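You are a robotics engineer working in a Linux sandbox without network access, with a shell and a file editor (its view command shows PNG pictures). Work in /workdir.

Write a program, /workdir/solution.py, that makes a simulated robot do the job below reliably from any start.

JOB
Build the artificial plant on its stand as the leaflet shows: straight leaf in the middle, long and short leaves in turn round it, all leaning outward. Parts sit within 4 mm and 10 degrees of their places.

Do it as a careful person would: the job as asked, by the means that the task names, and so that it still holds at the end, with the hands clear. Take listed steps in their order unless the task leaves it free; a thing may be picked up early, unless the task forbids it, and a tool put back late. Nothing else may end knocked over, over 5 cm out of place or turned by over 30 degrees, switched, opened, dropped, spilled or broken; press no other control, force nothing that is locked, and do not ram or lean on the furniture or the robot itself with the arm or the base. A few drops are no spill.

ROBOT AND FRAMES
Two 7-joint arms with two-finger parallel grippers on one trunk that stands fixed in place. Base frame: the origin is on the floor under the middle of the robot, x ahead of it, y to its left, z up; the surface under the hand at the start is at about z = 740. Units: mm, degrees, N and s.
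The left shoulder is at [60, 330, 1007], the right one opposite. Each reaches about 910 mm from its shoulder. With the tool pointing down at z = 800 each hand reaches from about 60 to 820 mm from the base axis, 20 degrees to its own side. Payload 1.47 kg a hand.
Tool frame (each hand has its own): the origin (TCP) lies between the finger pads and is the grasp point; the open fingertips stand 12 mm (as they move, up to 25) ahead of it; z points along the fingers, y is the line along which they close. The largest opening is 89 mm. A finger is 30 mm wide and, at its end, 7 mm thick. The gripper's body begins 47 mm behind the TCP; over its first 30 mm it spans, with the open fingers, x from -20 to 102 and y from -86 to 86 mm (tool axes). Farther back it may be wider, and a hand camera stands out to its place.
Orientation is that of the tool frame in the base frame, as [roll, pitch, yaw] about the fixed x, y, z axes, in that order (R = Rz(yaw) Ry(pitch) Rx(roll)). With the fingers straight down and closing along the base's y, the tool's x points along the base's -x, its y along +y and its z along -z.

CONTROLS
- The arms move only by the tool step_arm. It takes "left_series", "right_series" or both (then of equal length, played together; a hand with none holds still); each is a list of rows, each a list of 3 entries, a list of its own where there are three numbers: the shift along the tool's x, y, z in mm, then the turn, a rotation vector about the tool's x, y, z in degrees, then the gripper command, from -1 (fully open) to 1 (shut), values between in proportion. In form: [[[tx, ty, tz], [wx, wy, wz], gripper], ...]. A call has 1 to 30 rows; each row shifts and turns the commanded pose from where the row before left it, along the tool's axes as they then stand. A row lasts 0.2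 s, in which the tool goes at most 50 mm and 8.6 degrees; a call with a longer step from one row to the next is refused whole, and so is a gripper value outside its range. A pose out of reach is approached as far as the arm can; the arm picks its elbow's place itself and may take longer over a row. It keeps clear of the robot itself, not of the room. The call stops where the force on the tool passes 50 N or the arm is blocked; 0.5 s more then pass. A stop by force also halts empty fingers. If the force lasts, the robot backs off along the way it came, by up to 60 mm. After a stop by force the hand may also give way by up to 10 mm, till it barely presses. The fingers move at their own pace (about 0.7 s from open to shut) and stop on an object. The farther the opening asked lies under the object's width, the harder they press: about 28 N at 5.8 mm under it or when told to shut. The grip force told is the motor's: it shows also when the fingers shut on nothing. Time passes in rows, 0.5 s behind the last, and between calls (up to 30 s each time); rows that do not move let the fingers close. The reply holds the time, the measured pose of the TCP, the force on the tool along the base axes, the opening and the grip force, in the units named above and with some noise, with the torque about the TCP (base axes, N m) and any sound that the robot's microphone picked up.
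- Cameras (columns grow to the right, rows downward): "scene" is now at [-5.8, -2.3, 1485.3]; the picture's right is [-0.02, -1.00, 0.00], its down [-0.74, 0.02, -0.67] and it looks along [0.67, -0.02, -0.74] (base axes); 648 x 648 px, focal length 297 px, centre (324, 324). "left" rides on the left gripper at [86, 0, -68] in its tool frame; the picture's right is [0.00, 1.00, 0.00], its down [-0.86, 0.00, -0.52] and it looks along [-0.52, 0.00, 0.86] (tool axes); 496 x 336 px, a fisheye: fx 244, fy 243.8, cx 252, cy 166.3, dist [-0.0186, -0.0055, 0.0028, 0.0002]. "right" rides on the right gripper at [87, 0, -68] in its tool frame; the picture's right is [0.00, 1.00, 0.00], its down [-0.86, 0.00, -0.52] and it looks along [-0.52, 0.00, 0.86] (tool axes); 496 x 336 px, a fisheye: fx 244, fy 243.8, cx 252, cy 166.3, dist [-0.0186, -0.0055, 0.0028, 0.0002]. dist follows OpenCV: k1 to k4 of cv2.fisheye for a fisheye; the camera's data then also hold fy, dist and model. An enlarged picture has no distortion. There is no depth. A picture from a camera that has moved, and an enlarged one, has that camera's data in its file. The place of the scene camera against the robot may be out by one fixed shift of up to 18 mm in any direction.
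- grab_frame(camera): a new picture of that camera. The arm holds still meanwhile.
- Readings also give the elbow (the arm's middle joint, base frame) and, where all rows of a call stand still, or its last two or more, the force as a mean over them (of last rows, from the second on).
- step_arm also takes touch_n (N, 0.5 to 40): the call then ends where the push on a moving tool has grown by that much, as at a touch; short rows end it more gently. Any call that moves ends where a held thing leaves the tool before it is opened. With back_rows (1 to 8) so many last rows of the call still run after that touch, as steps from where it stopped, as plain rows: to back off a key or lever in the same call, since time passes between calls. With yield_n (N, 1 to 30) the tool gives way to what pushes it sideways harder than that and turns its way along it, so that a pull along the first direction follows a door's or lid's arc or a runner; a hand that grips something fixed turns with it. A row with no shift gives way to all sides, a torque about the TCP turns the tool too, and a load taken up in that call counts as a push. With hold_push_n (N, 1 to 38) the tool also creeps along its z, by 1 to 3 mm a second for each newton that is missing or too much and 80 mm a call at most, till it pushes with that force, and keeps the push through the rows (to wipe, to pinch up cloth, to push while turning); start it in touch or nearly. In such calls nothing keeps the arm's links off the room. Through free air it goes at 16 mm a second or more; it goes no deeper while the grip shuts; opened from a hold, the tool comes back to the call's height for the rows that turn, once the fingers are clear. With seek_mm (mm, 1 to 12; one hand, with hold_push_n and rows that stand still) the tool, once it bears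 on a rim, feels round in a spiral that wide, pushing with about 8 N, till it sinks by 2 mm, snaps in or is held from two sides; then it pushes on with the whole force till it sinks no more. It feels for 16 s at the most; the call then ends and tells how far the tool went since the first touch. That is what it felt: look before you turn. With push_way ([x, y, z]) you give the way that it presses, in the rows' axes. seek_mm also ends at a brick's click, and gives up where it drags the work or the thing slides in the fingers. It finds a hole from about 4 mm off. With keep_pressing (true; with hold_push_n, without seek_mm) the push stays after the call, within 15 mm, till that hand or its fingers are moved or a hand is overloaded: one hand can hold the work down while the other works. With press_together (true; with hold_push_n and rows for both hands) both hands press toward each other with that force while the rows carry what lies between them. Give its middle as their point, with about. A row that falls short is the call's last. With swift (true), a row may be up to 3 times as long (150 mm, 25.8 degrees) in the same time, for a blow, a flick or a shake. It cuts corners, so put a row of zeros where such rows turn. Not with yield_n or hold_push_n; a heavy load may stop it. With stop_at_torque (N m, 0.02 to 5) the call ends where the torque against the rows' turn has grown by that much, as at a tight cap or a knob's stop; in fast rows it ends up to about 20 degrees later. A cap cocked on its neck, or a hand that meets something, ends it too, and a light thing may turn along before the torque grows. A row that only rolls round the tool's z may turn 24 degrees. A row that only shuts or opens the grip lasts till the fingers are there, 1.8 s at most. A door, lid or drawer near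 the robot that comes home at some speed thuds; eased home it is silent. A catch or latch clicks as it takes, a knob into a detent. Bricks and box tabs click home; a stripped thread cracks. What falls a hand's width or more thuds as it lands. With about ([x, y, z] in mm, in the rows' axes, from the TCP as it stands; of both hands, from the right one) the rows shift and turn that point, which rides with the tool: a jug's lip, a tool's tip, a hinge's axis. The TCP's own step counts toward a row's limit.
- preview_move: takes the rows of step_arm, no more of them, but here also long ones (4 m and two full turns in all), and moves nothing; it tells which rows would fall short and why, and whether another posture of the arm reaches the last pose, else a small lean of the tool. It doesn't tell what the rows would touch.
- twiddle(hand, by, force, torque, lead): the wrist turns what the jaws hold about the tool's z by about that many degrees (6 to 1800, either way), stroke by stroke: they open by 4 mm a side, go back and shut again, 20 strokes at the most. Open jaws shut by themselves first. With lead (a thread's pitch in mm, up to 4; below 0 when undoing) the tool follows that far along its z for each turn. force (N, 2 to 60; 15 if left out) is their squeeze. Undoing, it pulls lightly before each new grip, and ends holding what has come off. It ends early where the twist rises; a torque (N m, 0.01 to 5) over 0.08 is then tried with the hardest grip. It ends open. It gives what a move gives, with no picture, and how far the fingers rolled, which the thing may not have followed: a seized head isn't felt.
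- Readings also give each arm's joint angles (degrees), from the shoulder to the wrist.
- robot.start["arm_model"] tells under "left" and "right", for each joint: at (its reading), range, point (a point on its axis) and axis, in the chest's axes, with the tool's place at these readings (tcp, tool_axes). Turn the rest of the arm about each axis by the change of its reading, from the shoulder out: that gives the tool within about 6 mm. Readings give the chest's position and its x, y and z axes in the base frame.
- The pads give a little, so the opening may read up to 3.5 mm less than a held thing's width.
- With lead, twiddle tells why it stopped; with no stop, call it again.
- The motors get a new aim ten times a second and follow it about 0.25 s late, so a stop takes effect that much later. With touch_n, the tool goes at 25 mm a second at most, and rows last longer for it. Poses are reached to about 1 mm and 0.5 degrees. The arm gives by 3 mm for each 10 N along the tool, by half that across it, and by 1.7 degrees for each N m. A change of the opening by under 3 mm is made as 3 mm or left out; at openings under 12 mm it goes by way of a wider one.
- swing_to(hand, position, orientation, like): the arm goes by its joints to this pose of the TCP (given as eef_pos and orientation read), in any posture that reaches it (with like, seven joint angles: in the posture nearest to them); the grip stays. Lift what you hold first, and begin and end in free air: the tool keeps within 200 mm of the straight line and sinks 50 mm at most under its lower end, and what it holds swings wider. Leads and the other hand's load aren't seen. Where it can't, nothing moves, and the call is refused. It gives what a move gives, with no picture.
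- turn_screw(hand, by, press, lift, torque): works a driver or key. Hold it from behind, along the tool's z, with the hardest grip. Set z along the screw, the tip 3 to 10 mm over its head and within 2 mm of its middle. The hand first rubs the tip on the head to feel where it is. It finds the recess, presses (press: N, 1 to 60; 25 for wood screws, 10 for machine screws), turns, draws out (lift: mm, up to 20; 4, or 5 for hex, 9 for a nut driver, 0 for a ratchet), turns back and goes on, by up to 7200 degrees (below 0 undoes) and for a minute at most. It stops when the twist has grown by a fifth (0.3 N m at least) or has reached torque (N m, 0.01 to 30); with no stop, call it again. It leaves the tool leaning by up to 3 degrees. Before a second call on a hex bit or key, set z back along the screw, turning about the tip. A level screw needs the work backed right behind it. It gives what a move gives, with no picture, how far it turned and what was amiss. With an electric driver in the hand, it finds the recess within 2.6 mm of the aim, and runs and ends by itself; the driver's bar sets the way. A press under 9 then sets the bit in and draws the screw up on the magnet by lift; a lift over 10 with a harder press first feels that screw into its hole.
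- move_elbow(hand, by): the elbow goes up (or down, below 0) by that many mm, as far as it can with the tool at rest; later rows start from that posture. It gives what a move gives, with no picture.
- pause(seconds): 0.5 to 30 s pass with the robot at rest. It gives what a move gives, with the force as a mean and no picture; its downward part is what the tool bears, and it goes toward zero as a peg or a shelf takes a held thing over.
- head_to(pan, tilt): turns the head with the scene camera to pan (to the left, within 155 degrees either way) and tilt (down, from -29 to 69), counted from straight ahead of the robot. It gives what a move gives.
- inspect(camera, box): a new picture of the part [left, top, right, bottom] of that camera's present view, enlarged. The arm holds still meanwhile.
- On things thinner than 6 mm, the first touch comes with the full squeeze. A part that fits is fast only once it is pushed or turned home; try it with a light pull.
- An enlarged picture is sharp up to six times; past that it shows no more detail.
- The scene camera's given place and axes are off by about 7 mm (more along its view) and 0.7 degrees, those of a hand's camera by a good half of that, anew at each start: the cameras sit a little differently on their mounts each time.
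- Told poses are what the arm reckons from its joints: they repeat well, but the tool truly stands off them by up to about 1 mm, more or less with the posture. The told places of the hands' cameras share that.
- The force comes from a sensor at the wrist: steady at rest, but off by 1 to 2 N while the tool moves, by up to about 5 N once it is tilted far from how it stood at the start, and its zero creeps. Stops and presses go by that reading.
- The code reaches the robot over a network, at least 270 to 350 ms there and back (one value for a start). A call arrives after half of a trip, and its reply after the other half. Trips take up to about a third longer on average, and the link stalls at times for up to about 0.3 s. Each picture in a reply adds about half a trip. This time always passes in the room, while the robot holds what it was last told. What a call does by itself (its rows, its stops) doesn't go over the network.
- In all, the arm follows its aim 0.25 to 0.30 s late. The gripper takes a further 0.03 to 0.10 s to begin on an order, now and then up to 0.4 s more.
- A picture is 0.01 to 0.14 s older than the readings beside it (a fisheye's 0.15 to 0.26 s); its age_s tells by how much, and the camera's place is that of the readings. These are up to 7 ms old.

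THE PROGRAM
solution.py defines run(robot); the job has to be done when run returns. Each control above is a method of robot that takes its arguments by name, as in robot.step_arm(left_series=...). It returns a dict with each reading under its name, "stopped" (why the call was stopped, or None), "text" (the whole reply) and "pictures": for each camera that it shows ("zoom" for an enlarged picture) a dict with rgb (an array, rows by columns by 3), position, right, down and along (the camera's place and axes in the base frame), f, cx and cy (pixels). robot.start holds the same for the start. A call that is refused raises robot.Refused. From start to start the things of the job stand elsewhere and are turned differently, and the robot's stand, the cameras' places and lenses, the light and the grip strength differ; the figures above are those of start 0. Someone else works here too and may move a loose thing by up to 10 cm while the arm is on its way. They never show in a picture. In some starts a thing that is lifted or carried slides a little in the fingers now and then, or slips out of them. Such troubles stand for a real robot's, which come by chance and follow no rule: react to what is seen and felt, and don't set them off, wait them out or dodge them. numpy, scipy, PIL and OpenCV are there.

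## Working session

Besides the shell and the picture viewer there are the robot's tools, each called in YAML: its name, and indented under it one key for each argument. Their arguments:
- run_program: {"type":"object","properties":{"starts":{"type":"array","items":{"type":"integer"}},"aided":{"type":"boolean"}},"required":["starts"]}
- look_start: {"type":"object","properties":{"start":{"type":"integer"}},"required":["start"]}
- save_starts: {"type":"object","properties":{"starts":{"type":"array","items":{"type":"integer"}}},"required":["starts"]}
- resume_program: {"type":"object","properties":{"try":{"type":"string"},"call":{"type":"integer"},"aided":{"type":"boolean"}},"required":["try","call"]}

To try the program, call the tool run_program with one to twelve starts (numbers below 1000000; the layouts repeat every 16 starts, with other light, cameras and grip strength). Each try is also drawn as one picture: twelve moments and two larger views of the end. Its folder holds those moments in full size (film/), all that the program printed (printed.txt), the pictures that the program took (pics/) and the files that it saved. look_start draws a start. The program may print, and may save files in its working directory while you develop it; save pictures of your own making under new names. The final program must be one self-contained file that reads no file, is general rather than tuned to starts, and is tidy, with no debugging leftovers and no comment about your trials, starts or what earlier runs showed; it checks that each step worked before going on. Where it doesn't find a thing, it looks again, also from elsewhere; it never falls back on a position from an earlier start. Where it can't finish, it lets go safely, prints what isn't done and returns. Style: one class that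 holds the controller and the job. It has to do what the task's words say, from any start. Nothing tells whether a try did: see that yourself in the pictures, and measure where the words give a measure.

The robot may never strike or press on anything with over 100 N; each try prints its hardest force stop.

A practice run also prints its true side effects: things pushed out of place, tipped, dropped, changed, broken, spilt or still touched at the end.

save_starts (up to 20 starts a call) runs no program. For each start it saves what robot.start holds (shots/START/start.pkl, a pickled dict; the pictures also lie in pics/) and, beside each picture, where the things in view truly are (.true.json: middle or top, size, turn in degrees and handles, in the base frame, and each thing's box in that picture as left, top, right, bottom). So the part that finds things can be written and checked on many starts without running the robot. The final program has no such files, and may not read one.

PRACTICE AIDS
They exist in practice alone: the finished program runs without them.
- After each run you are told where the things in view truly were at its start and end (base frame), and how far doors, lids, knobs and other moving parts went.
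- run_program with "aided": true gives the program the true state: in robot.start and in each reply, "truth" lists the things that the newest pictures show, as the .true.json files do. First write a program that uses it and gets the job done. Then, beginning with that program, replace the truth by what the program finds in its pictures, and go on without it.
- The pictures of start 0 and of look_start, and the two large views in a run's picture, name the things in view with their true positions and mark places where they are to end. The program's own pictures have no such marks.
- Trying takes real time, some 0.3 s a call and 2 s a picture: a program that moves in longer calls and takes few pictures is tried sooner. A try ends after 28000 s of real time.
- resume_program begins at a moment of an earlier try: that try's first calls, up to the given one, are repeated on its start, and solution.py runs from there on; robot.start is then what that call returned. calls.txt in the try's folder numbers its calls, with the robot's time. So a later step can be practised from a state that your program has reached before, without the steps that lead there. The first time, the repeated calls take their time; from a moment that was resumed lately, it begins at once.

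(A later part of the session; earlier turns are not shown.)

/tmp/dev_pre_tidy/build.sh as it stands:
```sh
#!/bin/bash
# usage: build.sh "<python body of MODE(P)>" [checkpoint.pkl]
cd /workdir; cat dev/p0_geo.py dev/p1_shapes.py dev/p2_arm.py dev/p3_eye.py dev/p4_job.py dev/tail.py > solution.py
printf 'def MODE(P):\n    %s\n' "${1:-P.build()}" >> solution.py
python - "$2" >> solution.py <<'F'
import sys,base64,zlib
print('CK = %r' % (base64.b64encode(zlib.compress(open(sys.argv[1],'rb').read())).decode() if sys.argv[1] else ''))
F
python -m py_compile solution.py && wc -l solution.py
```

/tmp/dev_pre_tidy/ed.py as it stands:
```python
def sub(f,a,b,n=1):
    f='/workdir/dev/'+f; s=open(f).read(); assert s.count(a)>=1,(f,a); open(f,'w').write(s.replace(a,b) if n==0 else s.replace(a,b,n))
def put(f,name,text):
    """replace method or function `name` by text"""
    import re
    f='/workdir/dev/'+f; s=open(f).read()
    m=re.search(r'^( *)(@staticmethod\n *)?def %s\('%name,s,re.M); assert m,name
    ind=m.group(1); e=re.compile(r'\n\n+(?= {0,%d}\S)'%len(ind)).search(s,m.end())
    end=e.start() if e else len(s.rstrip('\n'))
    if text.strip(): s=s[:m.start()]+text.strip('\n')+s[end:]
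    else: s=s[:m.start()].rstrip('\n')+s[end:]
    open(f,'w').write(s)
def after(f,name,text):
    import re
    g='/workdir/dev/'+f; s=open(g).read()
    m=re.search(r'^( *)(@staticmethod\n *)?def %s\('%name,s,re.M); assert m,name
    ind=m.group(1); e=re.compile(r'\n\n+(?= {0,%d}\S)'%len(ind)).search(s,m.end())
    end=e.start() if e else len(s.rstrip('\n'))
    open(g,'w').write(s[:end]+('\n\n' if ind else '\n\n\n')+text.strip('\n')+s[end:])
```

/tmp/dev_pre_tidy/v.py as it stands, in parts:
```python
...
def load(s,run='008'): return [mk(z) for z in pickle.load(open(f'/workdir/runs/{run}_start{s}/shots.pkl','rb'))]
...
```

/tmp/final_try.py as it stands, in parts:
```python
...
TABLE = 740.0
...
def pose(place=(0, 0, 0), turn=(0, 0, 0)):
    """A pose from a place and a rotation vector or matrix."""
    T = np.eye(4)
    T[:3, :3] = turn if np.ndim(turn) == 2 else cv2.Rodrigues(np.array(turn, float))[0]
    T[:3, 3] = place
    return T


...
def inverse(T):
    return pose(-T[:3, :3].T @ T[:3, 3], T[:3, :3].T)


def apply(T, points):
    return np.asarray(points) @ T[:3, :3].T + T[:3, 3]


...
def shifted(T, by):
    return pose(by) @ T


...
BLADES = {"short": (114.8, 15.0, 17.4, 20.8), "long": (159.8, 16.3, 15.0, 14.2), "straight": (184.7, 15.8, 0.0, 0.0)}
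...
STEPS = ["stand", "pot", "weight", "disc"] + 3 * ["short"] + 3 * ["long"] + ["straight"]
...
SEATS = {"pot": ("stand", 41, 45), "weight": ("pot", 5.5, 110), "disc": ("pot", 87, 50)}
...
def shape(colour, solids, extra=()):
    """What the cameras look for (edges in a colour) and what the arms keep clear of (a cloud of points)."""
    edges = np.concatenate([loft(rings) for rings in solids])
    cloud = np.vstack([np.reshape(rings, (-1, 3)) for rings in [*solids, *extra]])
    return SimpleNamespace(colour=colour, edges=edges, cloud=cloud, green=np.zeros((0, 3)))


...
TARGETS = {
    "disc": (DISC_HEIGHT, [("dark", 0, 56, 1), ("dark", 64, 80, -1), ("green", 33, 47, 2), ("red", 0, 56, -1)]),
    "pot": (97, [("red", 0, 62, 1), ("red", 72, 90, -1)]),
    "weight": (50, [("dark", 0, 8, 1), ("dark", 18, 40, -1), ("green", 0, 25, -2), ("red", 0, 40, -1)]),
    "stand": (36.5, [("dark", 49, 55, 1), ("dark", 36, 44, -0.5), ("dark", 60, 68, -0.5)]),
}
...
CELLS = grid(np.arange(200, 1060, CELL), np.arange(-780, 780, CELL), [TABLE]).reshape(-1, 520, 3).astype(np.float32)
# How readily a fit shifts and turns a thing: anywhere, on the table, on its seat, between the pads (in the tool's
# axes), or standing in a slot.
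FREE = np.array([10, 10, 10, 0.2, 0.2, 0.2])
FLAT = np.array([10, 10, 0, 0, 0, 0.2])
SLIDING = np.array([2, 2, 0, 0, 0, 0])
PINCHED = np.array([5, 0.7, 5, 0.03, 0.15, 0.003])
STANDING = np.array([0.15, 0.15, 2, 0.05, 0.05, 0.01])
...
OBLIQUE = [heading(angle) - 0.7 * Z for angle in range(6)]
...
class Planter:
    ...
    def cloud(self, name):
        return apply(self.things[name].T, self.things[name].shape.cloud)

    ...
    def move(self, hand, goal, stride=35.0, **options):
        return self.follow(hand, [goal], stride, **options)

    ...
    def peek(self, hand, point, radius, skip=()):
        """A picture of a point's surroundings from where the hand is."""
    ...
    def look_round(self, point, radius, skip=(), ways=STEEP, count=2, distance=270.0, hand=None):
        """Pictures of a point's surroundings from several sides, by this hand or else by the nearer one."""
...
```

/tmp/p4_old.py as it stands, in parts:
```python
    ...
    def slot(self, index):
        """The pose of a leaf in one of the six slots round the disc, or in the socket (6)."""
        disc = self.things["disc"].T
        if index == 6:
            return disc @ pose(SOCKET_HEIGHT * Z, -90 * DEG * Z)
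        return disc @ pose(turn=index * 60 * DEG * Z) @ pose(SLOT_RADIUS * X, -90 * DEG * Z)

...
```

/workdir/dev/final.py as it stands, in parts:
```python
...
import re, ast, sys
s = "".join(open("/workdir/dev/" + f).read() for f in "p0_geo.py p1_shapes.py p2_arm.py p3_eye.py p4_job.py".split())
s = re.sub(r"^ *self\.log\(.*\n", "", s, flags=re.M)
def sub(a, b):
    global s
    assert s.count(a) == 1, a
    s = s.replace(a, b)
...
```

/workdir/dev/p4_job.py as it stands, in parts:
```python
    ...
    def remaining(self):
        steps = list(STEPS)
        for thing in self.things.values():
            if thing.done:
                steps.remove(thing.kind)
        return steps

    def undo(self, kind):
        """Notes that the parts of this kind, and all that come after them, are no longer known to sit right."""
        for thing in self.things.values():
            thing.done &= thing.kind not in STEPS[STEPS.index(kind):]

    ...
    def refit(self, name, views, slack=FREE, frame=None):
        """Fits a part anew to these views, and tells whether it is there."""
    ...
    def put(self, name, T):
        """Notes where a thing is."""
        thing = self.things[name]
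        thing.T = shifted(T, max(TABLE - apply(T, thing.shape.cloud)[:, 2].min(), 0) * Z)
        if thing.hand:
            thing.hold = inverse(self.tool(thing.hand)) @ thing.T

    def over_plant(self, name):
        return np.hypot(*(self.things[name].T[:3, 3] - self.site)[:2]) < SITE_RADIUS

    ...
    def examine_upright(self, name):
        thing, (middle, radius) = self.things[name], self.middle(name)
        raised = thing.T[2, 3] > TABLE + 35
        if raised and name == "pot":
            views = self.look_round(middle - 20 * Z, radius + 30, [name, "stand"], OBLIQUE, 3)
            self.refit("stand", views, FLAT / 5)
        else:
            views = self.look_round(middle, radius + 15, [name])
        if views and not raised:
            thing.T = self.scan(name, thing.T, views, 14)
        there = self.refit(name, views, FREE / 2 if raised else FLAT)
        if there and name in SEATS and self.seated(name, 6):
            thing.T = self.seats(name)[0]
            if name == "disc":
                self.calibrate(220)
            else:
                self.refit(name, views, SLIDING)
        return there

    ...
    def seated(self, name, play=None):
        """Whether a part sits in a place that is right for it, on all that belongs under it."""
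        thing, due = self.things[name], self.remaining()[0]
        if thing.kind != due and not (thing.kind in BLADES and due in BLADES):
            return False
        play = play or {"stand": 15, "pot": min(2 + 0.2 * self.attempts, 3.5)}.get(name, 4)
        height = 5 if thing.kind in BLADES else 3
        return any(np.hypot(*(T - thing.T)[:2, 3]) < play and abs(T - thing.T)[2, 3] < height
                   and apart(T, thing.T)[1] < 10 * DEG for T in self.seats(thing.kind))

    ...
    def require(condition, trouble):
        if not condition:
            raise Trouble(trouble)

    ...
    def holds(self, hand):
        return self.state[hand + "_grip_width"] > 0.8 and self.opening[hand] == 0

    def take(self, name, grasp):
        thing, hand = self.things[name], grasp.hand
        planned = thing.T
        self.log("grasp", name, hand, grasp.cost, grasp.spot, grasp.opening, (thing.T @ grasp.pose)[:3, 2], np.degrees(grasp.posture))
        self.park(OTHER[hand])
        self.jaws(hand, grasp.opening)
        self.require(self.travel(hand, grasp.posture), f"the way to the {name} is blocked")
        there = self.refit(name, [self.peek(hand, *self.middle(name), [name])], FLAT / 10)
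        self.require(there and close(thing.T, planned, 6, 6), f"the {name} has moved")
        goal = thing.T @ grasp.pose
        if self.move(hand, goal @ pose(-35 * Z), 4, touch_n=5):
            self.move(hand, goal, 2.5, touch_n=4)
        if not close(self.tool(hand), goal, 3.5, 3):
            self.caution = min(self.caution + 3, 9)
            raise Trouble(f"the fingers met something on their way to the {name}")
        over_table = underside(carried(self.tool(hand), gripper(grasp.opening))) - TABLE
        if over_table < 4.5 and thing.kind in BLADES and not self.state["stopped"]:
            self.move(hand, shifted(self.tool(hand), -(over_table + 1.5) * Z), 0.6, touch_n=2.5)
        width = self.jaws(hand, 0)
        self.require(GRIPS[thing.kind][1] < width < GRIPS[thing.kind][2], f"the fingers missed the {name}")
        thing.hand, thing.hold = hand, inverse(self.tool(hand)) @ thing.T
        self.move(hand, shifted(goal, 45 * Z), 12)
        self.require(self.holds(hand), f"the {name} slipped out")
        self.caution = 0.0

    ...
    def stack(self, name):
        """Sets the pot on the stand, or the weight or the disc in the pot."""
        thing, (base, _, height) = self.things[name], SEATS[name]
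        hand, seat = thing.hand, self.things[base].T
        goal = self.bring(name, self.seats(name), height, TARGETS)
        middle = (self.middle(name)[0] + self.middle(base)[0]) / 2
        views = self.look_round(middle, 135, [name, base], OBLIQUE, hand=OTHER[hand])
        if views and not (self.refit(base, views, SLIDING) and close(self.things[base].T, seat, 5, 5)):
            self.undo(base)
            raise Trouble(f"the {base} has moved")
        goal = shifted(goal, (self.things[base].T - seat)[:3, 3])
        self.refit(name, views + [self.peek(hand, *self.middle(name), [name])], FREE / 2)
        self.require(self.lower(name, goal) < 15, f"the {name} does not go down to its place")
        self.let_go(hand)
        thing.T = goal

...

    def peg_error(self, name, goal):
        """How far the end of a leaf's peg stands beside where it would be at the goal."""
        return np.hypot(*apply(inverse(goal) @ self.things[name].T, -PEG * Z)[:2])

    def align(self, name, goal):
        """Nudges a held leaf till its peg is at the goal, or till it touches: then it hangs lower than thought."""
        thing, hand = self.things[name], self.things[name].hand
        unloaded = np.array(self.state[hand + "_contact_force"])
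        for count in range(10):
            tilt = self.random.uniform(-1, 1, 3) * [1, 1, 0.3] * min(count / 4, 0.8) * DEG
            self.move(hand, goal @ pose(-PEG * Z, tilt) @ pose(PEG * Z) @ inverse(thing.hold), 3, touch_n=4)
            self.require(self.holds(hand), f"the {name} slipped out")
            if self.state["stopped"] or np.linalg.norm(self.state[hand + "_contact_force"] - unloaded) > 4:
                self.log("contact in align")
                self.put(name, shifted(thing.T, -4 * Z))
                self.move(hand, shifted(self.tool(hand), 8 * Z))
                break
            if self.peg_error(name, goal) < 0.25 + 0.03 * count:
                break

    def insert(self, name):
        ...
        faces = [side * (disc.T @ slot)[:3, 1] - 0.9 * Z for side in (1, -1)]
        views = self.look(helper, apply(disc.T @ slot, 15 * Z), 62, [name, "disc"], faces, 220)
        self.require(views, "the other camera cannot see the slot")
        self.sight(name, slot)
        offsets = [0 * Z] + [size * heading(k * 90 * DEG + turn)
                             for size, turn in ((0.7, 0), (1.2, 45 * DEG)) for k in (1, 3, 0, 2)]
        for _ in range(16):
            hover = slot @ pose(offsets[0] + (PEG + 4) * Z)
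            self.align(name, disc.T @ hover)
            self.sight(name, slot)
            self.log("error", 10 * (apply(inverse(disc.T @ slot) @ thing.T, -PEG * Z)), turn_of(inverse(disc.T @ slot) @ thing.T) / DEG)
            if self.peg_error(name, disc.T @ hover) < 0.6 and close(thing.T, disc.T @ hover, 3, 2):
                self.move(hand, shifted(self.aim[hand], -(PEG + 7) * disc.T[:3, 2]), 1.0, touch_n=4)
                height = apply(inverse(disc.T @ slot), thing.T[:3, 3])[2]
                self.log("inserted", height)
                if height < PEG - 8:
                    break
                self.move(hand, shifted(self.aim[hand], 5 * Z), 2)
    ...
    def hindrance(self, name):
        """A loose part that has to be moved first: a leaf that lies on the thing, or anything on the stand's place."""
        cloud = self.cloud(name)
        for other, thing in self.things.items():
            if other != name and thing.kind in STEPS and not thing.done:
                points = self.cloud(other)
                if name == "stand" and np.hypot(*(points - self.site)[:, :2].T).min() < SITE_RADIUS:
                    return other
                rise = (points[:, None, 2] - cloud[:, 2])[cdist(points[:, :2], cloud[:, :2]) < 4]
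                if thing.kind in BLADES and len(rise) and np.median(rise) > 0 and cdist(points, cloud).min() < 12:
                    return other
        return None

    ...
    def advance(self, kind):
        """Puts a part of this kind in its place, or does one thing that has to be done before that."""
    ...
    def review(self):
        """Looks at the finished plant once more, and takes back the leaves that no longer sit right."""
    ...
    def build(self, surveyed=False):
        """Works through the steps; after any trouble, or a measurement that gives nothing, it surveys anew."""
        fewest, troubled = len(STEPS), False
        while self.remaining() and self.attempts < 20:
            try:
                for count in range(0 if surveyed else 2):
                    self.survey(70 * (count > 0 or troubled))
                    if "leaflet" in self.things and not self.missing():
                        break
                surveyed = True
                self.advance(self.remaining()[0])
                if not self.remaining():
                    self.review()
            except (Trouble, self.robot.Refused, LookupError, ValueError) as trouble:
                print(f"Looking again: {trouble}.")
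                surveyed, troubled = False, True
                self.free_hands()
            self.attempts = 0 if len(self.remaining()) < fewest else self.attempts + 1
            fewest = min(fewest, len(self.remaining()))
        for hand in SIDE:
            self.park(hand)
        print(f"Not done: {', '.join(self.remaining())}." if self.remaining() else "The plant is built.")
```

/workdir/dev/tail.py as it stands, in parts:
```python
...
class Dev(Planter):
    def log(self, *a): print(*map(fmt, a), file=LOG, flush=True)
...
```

```bash
cd /workdir; dev/lg 030_start55 all | sed -n '/== stack \[weight/,/calibrate/p' | grep -v "shot\|^grasp" | sed -e 's/\[[-0-9 ]*\] w/w/' -e 's/stand \[349.3 0.2\] //' | awk '/^truth/ {k=$0; sub(/^truth [0-9]* /,"",k); if (k==last) next; last=k} /step r/ && !/ T / {next} {print}' | cut -c1-100 | sed -n '9,24p;42,70p'; echo; dev/lg 029_start67 all | sed -n '/== stack \[weight/,/== advance/p' | grep -v "shot\|^grasp" | sed -e 's/\[[-0-9 ]*\] w/w/' | cut -c1-100 | sed -n '/refit pot/,+9p'
```

```text
refit pot 2 0.44 [-1.7 0.3 0. ] 0.00 [347.8 0.1]
refit weight 3 0.35 [-0.4 -0.8 2.3] 1.23 [349.5 -0.8]
truth 218 pot [349. 0.] weight [349. 1.]
 #218 step l 1 [348.9 0.3 947.7] w 20.1 F [ 0. 0.1 -3.6] off 0.56 0.29 
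truth 219 pot [349. 0.] weight [347. 0.]
 #219 step l 30 T [347.8 -0.7 873. ] w 20.1 F [ 0. 0.2 -3.1] 
truth 220 pot [349. 0.] weight [347. -1.]
 #220 step l 12 T [347.4 -1. 842.5] w 20.1 F [-0.1 0. -3.5] off 1.77 0.31 
truth 221 pot [349. 0.] weight [347. 0.]
 #221 step l 13 T [347.8 -0.8 839. ] w 20.1 F [ 0. 1.7 -1.6] stopped in row 7 (left hand): the force
above 3.53
truth 222 pot [349. -3.] weight [347. -3.]
 #222 step l 1 [348. -1.2 839.1] w 36.3 F [0.2 0.3 0. ] 
 #223 step l 4 [348.1 -3.7 898.6] w 36.3 F [-0.2 0. 0. ] off 1.40 0.10 
 #225 step l 6 [ 357.5 33. 1031.7] w 36.3 F [-0.1 0.2 -0.1] off 1.42 0.34 
 #226 step l 13 [ 395.6 -25.1 1004.6] w 36.3 F [ 0. 0.1 -0.1] off 0.97 0.17 
truth 243 pot [349. -3.] weight [347. -3.] disc [346. -1.]
 #243 step l 3 [346.7 0.1 946.5] w 19.2 F [ 0.4 0.2 -1.1] off 0.31 0.22 
truth 244 pot [349. -3.] weight [347. -3.] disc [347. -1.]
refit pot 2 0.49 [ 0.1 -3.4 0. ] 0.00 [347.9 -3.3]
refit disc 3 0.62 [-1. -0.7 1.1] 0.58 [347.1 -0.9]
truth 250 pot [349. -3.] weight [347. -3.] disc [348. -4.]
 #250 step l 1 [348.3 -3.3 946.9] w 19.2 F [ 0.5 0.2 -1.5] off 0.79 0.27 
truth 251 pot [349. -3.] weight [347. -3.] disc [348. -3.]
 #251 step l 18 T [348.7 -2.7 903.1] w 19.2 F [ 0. 0.4 -1.1] off 0.67 0.27 
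 #252 step l 13 T [348.6 -3.1 896.3] w 19.2 F [0.1 0.2 0.2] stopped in row 11 (left hand): the force
above 0.97
 #253 step l 1 [348.6 -3.1 896.3] w 35.6 F [0.3 0.3 0.1] 
 #254 step l 5 [348.6 -3.8 956.3] w 35.6 F [-0.2 -0.2 -0.1] off 0.31 0.10 
 #255 step l 4 [ 316.3 41.2 1027.1] w 35.6 F [-0.6 0.2 -0.4] off 0.34 0.43 
 #256 step l 20 [ 393.8 387.8 1142.7] w 35.6 F [-0.1 -0.1 -0.2] off 0.36 0.06 
 #257 step l 10 [ 329.9 500.1 1149. ] w 35.6 F [ 0.2 -0.1 0.1] off 1.01 0.14 
 #258 swin l 0 [ 330.3 500.4 1150. ] w 35.6 F [-0.1 -0.1 0.2] 
refit disc 2 0.92 [-0.6 -0.2 1.4] 0.25 [347.3 -3.5]
 #264 step l 30 [ 444.2 97.1 1030.8] w 35.6 F [0.3 0.3 0. ] 
 #265 step l 6 [402.5 6.9 997.4] w 35.6 F [-0.1 0.2 0.2] off 1.60 0.25 
 #267 step l 17 [ 332.4 -18.3 1008. ] w 35.6 F [-0.1 -0.1 0.1] off 0.75 0.41 
 #269 step l 9 [ 389.4 -40.7 1002. ] w 35.6 F [0. 0. 0.1] off 1.03 0.12 
 #271 step l 17 [ 367. 24.7 1004.2] w 35.6 F [ 0.4 -0.2 -0.2] off 0.79 0.33 
 #273 step l 24 [ 328.8 500.3 1149.3] w 35.6 F [-0.2 0.1 0.2] off 1.42 0.22 
 #274 swin l 0 [ 330. 500.1 1149.8] w 35.6 F [-0.1 0. 0. ] 
calibrate 8 0.67 [348.4 -3.7 868.8] [-0.1 0.1 57.3] [[[ 2.8 -2.6 -3.3] [0.2 0.2 0.1]] [[ 0.2 -3.3 2.

refit pot 2 0.53 [0.2 1.1 0. ] 0.00
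refit weight 3 0.39 [ 0.2 -0.7 1.6] 1.67
 #256 step l 1 [349.3 2.1 946.7] w 19.9 F [ 0.4 0. -3.6] off 0.90 0.26 
 #257 step l 30 T [351.3 3.3 871.3] w 19.9 F [ 0.3 -0.3 -3.3] 
 #258 step l 12 T [351.9 3.4 841.9] w 19.9 F [ 0. -0.1 -3.3] off 2.70 0.26 
 #259 step l 12 T [351.5 3.3 837.7] w 19.9 F [-0.7 0.8 -2.7] stopped in row 7 (left hand): the force
above 2.16
 #260 step l 1 [351.7 3.1 837.6] w 23.2 F [-0.4 -0.2 -0.5] 
 #261 step l 4 [353.1 1.9 898.3] w 35.5 F [0.6 0.3 0.1] off 1.13 0.24 
 #262 step r 20 [ 329.3 -500.2 1149.7] w 22.0 F [ 0.4 0.1 -0.2] off 0.79 0.20 
```

```bash
cd /workdir; export OMP_NUM_THREADS=1 OPENBLAS_NUM_THREADS=1; cat > /tmp/tilt.py <<'EOF'
import pickle,glob,numpy as np
np.set_printoptions(precision=1,suppress=True)
for d in sorted(glob.glob('/workdir/runs/030_*')):
    S=pickle.load(open(d+'/shots.pkl','rb'))['shots']
    for name in ('pot','weight','disc'):
        ks=[i for i,z in enumerate(S) if name in z['things'] and z['things'][name][2]]
        if not ks: continue
        z=S[ks[-1]]; tr=z['truth']; tr=tr['things'] if isinstance(tr,dict) else tr
        t=[x for x in tr if x['name'].endswith(name)]
        T=z['things'][name][1]
        print(d[-2:],name,'true tilt',t[0]['tilt'] if t else None,'true',t[0]['centre'] if t else None,'before refit',T[:3,3],end=' | ')
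    print()
EOF
python /tmp/tilt.py; for d in runs/02[789]_*; do grep -A30 "== stack \[weight" $d/log.txt | grep "^refit weight 3" | sed 's/  */ /g; s/refit weight 3 //' | tr '\n' ';'; done; echo; echo DISC; for d in runs/02[89]_*; do grep -A30 "== stack \[disc" $d/log.txt | grep "^refit disc 3" | sed 's/  */ /g; s/refit disc 3 //' | tr '\n' ';'; done
```

```text
53 pot true tilt 1 true [351.0, -3.0, 874.0] before refit [350.9  -0.6 826.4] | 53 weight true tilt 0 true [351.0, 0.0, 922.0] before refit [351.4  -1.2 896.6] | 53 disc true tilt 0 true [351.0, 1.0, 915.0] before refit [351.   -0.  918.1] | 
55 pot true tilt 1 true [350.0, -1.0, 875.0] before refit [348.2   0.5 826.8] | 55 weight true tilt 0 true [350.0, 0.0, 923.0] before refit [349.9   0.1 896.5] | 55 disc true tilt 0 true [347.0, -1.0, 914.0] before refit [348.2  -0.1 918. ] | 
67 pot true tilt 1 true [352.0, 0.0, 874.0] before refit [349.3  -0.1 826. ] | 67 weight true tilt 0 true [349.0, 1.0, 922.0] before refit [349.7   2.  896.2] | 67 disc true tilt 0 true [350.0, 2.0, 914.0] before refit [349.8   2.3 918.1] | 
69 pot true tilt 1 true [352.0, -3.0, 874.0] before refit [350.7  -0.4 826.2] | 69 weight true tilt 0 true [353.0, 0.0, 923.0] before refit [352.5  -1.3 896.8] | 69 disc true tilt 0 true [352.0, -1.0, 915.0] before refit [352.1  -1.9 918.1] | 
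0.38 [ 0.3 -0.9 2.1] 2.71;0.39 [-0.2 -0.5 1.3] 1.54;0.34 [-0.1 -0.3 2.1] 2.38;0.41 [ 0.3 -0.5 1.8] 1.94;0.41 [-0.3 -0.9 2.6] 1.87;0.33 [ 0.4 -1.8 1.5] 1.67;0.38 [ 0.5 -0.2 1.8] 1.27;0.37 [ 0.5 -0.3 1.9] 1.35;0.35 [-1.1 1.5 1.4] 4.67;0.35 [-2.1 -0.7 0.6] 2.31;0.36 [ 1.3 -0.3 1.9] 0.45;0.35 [-0.3 -0.9 0.4] 1.34;0.37 [-1. -0.5 2. ] 2.60;0.38 [-0.4 1. -0. ] 0.99;0.33 [-0.3 1. -0.2] 2.35;0.42 [ 0.9 -1. 1.7] 2.28;0.40 [-0.7 0.3 1.1] 2.12;0.42 [-0.2 -0.6 1. ] 1.18;0.35 [-0.3 -0. 1.2] 1.48;0.32 [-0.8 -0. 1.8] 1.44;0.35 [ 0.3 -1.1 -2.5] 0.75;0.40 [-0.1 -0.8 1.6] 3.84;0.39 [ 0.2 -0.7 1.6] 1.67;0.31 [-0.8 -0.2 -0.4] 3.18;0.42 [-0.4 0. 1. ] 1.19;0.40 [-0.3 -0. 1.3] 1.17;0.34 [-0.7 -0.9 0.6] 1.83;0.38 [-0.2 -1. 0.1] 3.61;0.40 [ 0.8 -0.3 1. ] 0.87;0.39 [-0.8 -1. 1.6] 2.06;0.42 [-0.6 -1.1 -3.9] 2.65;0.38 [-0.6 1. 1. ] 2.42;
DISC
0.64 [0.6 0.3 1.2] 0.37;0.58 [-0.8 0.2 -0.2] 0.47;0.72 [ 0.1 -0.3 -0.1] 0.09;0.59 [ 0.5 0.8 -0.3] 0.15;0.49 [-0.6 -0.6 0.7] 0.62;0.62 [ 0.4 -0.6 0.9] 0.67;0.56 [ 0.2 -0.3 0.1] 0.90;0.60 [ 1.6 -0.7 -0.1] 3.03;0.61 [-0.3 0.6 -1.2] 0.52;0.71 [ 1. -0.6 0.6] 0.41;0.59 [ 0.1 -0. -0.4] 0.43;0.57 [-0.9 -0.3 0.3] 0.49;0.54 [0.5 0.7 0.7] 0.43;0.62 [ 1.1 -0.3 -1.6] 0.87;0.65 [ 0. -1.6 0.3] 0.34;0.64 [0.5 0. 0.3] 0.30;0.63 [ 0.3 0.5 -0.5] 0.14;0.68 [ 0.7 -0.8 1.1] 0.44;0.61 [-0.7 -1.1 0.1] 0.53;0.70 [0.4 0.7 0.1] 0.57;0.67 [ 0.5 -1. -0.1] 0.13;0.56 [-0.5 -0. -0.5] 0.31;
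```

```bash
cd /workdir; export OMP_NUM_THREADS=1 OPENBLAS_NUM_THREADS=1; cp -r dev /tmp/dev_029; cat > /tmp/t7.py <<'EOF'
exec(open('/workdir/dev/ed.py').read())
f='p4_job.py'
put(f,'peg_error','')
put(f,'align','')
after(f,'bring','''
    def end_error(self, name, goal):
        """How far a part's lower end stands beside where it would be at the goal."""
        thing = self.things[name]
        return np.hypot(*apply(inverse(goal) @ thing.T, thing.shape.cloud[:, 2].min() * Z)[:2])

    def align(self, name, goal):
        """Nudges a held part till its lower end is at the goal, and tells whether it touched nothing on the way."""
        thing, hand = self.things[name], self.things[name].hand
        end, unloaded = thing.shape.cloud[:, 2].min() * Z, np.array(self.state[hand + "_contact_force"])
        sway = np.radians([1, 1, 0.3] if thing.kind in BLADES else [0, 0, 1])
        for count in range(10):
            turn = self.random.uniform(-1, 1, 3) * sway * min(count / 4, 0.8)
            self.move(hand, goal @ pose(end, turn) @ pose(-end) @ inverse(thing.hold), 2.5, touch_n=4)
            self.require(self.holds(hand), f"the {name} slipped out")
            if self.state["stopped"] or np.linalg.norm(self.state[hand + "_contact_force"] - unloaded) > 4:
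                self.log("contact in align")
                return False
            if self.end_error(name, goal) < 0.25 + 0.03 * count:
                break
        return True
''')
put(f,'lower','''
    def lower(self, name, goal, exact=False):
        """Lowers a held thing to a pose till it bears on something, and tells how far above that pose it stopped."""
        thing, hand = self.things[name], self.things[name].hand
        tool, height = goal @ inverse(thing.hold), (thing.T - goal)[2, 3]
        self.move(hand, shifted(tool, height * Z))
        if exact:
            free = self.align(name, shifted(goal, 30 * Z)) and self.align(name, shifted(goal, 8 * Z))
        else:
            free = self.move(hand, shifted(tool, min(height, 8) * Z), 2.5, touch_n=4)
        if free:
            self.move(hand, shifted(self.aim[hand], -13 * Z), 1.0, touch_n=4)
        self.require(self.holds(hand), f"the {name} slipped out")
        self.log("above", (thing.T - goal)[:3, 3])
        return (thing.T - goal)[2, 3]
''')
sub(f,'''            self.align(name, disc.T @ hover)
''','''            if not self.align(name, disc.T @ hover):
                self.put(name, shifted(thing.T, -4 * Z))
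                self.move(hand, shifted(self.tool(hand), 8 * Z))
''')
sub(f,'self.peg_error(','self.end_error(')
sub(f,'''        self.refit(name, views + [self.peek(hand, *self.middle(name), [name])], FREE / 2)
        self.require(self.lower(name, goal) < 15,''','''        views.append(self.peek(hand, *self.middle(name), [name]))
        self.refit(name, views, HANGING if name == "weight" else FREE / 2)
        self.require(self.lower(name, goal, exact=True) < 15,''')
sub('p1_shapes.py','''on its seat, between the pads (in the tool's
# axes), or standing in a slot.''','''on its seat, hanging by its knob, between
# the pads (in the tool's axes), or standing in a slot.''')
sub('p1_shapes.py','''PINCHED =''','''HANGING = np.array([2, 2, 5, 0, 0, 0])
PINCHED =''')
sub(f,'''        self.move(hand, shifted(goal, 45 * Z), 12)
''','''        lift = SEATS[name][2] if name in SEATS and self.stacked(name) else 45
        self.move(hand, shifted(goal, lift * Z), 12)
''')
after(f,'over_plant','''
    def stacked(self, name):
        """Whether the pot, the weight or the disc is off the table, on the parts under it."""
        return name in self.things and self.things[name].T[2, 3] > TABLE + 35
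''')
sub(f,'''        raised = thing.T[2, 3] > TABLE + 35
''','''        raised = self.stacked(name)
''')
sub(f,'''        """A loose part that has to be moved first: a leaf that lies on the thing, or anything on the stand's place."""
''','''        """A part that has to be moved first: one that lies on or in the thing, or anything on the stand's place."""
        if name in SEATS and self.stacked(name):
            return next((other for other in STEPS[3:STEPS.index(name):-1] if self.stacked(other)), None)
''')
sub(f,'''        play = play or {"stand": 15, "pot": min(2 + 0.2 * self.attempts, 3.5)}.get(name, 4)
''','''        play = play or {"stand": 15, "pot": min(1.6 + 0.15 * self.attempts, 3.2)}.get(name, 4)
''')
after(f,'advance','''
    def check_pot(self):
        """What goes into the light pot can nudge it; if it is too far off the stand's middle, it has to be set anew."""
        middle, radius = self.middle("pot")
        views = self.look_round(middle - 20 * Z, radius + 30, TARGETS, OBLIQUE, 3)
        if self.refit("stand", views, FLAT / 5) and self.refit("pot", views, SLIDING):
            offset = np.hypot(*(self.things["pot"].T - self.things["stand"].T)[:2, 3])
            self.log("pot offset", offset, (self.things["pot"].T - self.things["stand"].T)[:2, 3])
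            if offset > min(2.8 + 0.1 * self.attempts, 3.8):
                self.undo("pot")
''')
sub(f,'''                surveyed = True
                self.advance(self.remaining()[0])
                if not self.remaining():
                    self.review()
''','''                surveyed, kind = True, self.remaining()[0]
                self.advance(kind)
                if kind in ("weight", "disc") and self.things[kind].done:
                    self.check_pot()
                if not self.remaining():
                    self.review()
''')
EOF
python /tmp/t7.py; python dev/final.py /tmp/final_try.py; awk 'length>120' /tmp/final_try.py
cat > /tmp/mode.txt <<'EOF'
a = P.advance; P.advance = lambda k: a(k) if k in TARGETS else 1 / 0; P.build()
EOF
dev/build.sh "$(cat /tmp/mode.txt)"
```

```text
unused cost in strokes
1723 lines, longest 120
1831 solution.py
```

```bash
cd /workdir; cat /tmp/mode.txt; ls dev; wc -l dev/*.py; cat dev/build.sh; cat dev/final.py
```

```text
a = P.advance; P.advance = lambda k: a(k) if k in TARGETS else 1 / 0; P.build()
base.py
build.sh
ck.py
ed.py
final.py
kin.py
lg
off.py
p0_geo.py
p1_shapes.py
p2_arm.py
p3_eye.py
p4_job.py
seg
shape.py
shape2.py
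sheet.py
show.py
sum
synth.py
tail.py
v.py
    80 dev/base.py
    10 dev/ck.py
    19 dev/ed.py
    29 dev/final.py
    24 dev/kin.py
    45 dev/off.py
   146 dev/p0_geo.py
   244 dev/p1_shapes.py
   245 dev/p2_arm.py
   366 dev/p3_eye.py
   735 dev/p4_job.py
    51 dev/shape.py
    36 dev/shape2.py
    11 dev/sheet.py
    18 dev/show.py
    68 dev/synth.py
    92 dev/tail.py
    69 dev/v.py
  2288 total
#!/bin/bash
# usage: build.sh "<python body of MODE(P)>" [checkpoint.pkl]
cd /workdir; cat dev/p0_geo.py dev/p1_shapes.py dev/p2_arm.py dev/p3_eye.py dev/p4_job.py dev/tail.py > solution.py
printf 'def MODE(P):\n    %s\n' "${1:-P.build()}" >> solution.py
python - "$2" >> solution.py <<'F'
import sys,base64,zlib
print('CK = %r' % (base64.b64encode(zlib.compress(open(sys.argv[1],'rb').read())).decode() if sys.argv[1] else ''))
F
python -m py_compile solution.py && wc -l solution.py
"""Writes the final solution.py: the parts without the log lines and the development tail."""
import re, ast, sys
s = "".join(open("/workdir/dev/" + f).read() for f in "p0_geo.py p1_shapes.py p2_arm.py p3_eye.py p4_job.py".split())
s = re.sub(r"^ *self\.log\(.*\n", "", s, flags=re.M)
def sub(a, b):
    global s
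    assert s.count(a) == 1, a
    s = s.replace(a, b)
sub("def build(self, surveyed=False):", "def build(self):")
sub("fewest, troubled = len(STEPS), False", "fewest, surveyed, troubled = len(STEPS), False, False")
s = s.rstrip("\n") + "\n\n\ndef run(robot):\n    Planter(robot).build()\n"
out = sys.argv[1] if len(sys.argv) > 1 else "/workdir/solution.py"
open(out, "w").write(s)
tree = ast.parse(s)
loads = {n.id for n in ast.walk(tree) if isinstance(n, ast.Name) and isinstance(n.ctx, ast.Load)} | {n.attr for n in ast.walk(tree) if isinstance(n, ast.Attribute) and isinstance(n.ctx, ast.Load)}
for n in ast.walk(tree):
    if isinstance(n, ast.FunctionDef):
        if n.name not in loads and n.name not in ("run", "__init__"): print("unused function", n.name)
        used = {m.id for m in ast.walk(n) if isinstance(m, ast.Name) and isinstance(m.ctx, ast.Load)}
        for v in {m.id for m in ast.walk(n) if isinstance(m, ast.Name) and isinstance(m.ctx, ast.Store)} | {a.arg for a in n.args.args}:
            if v not in used and v != "_": print("unused", v, "in", n.name)
for n in tree.body:
    if isinstance(n, ast.Assign):
        for m in ast.walk(n.targets[0]):
            if isinstance(m, ast.Name) and m.id not in loads: print("unused constant", m.id)
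    if isinstance(n, (ast.Import, ast.ImportFrom)):
        for a in n.names:
            if (a.asname or a.name) not in loads: print("unused import", a.name)
print(len(s.splitlines()), "lines, longest", max(map(len, s.splitlines())))
```

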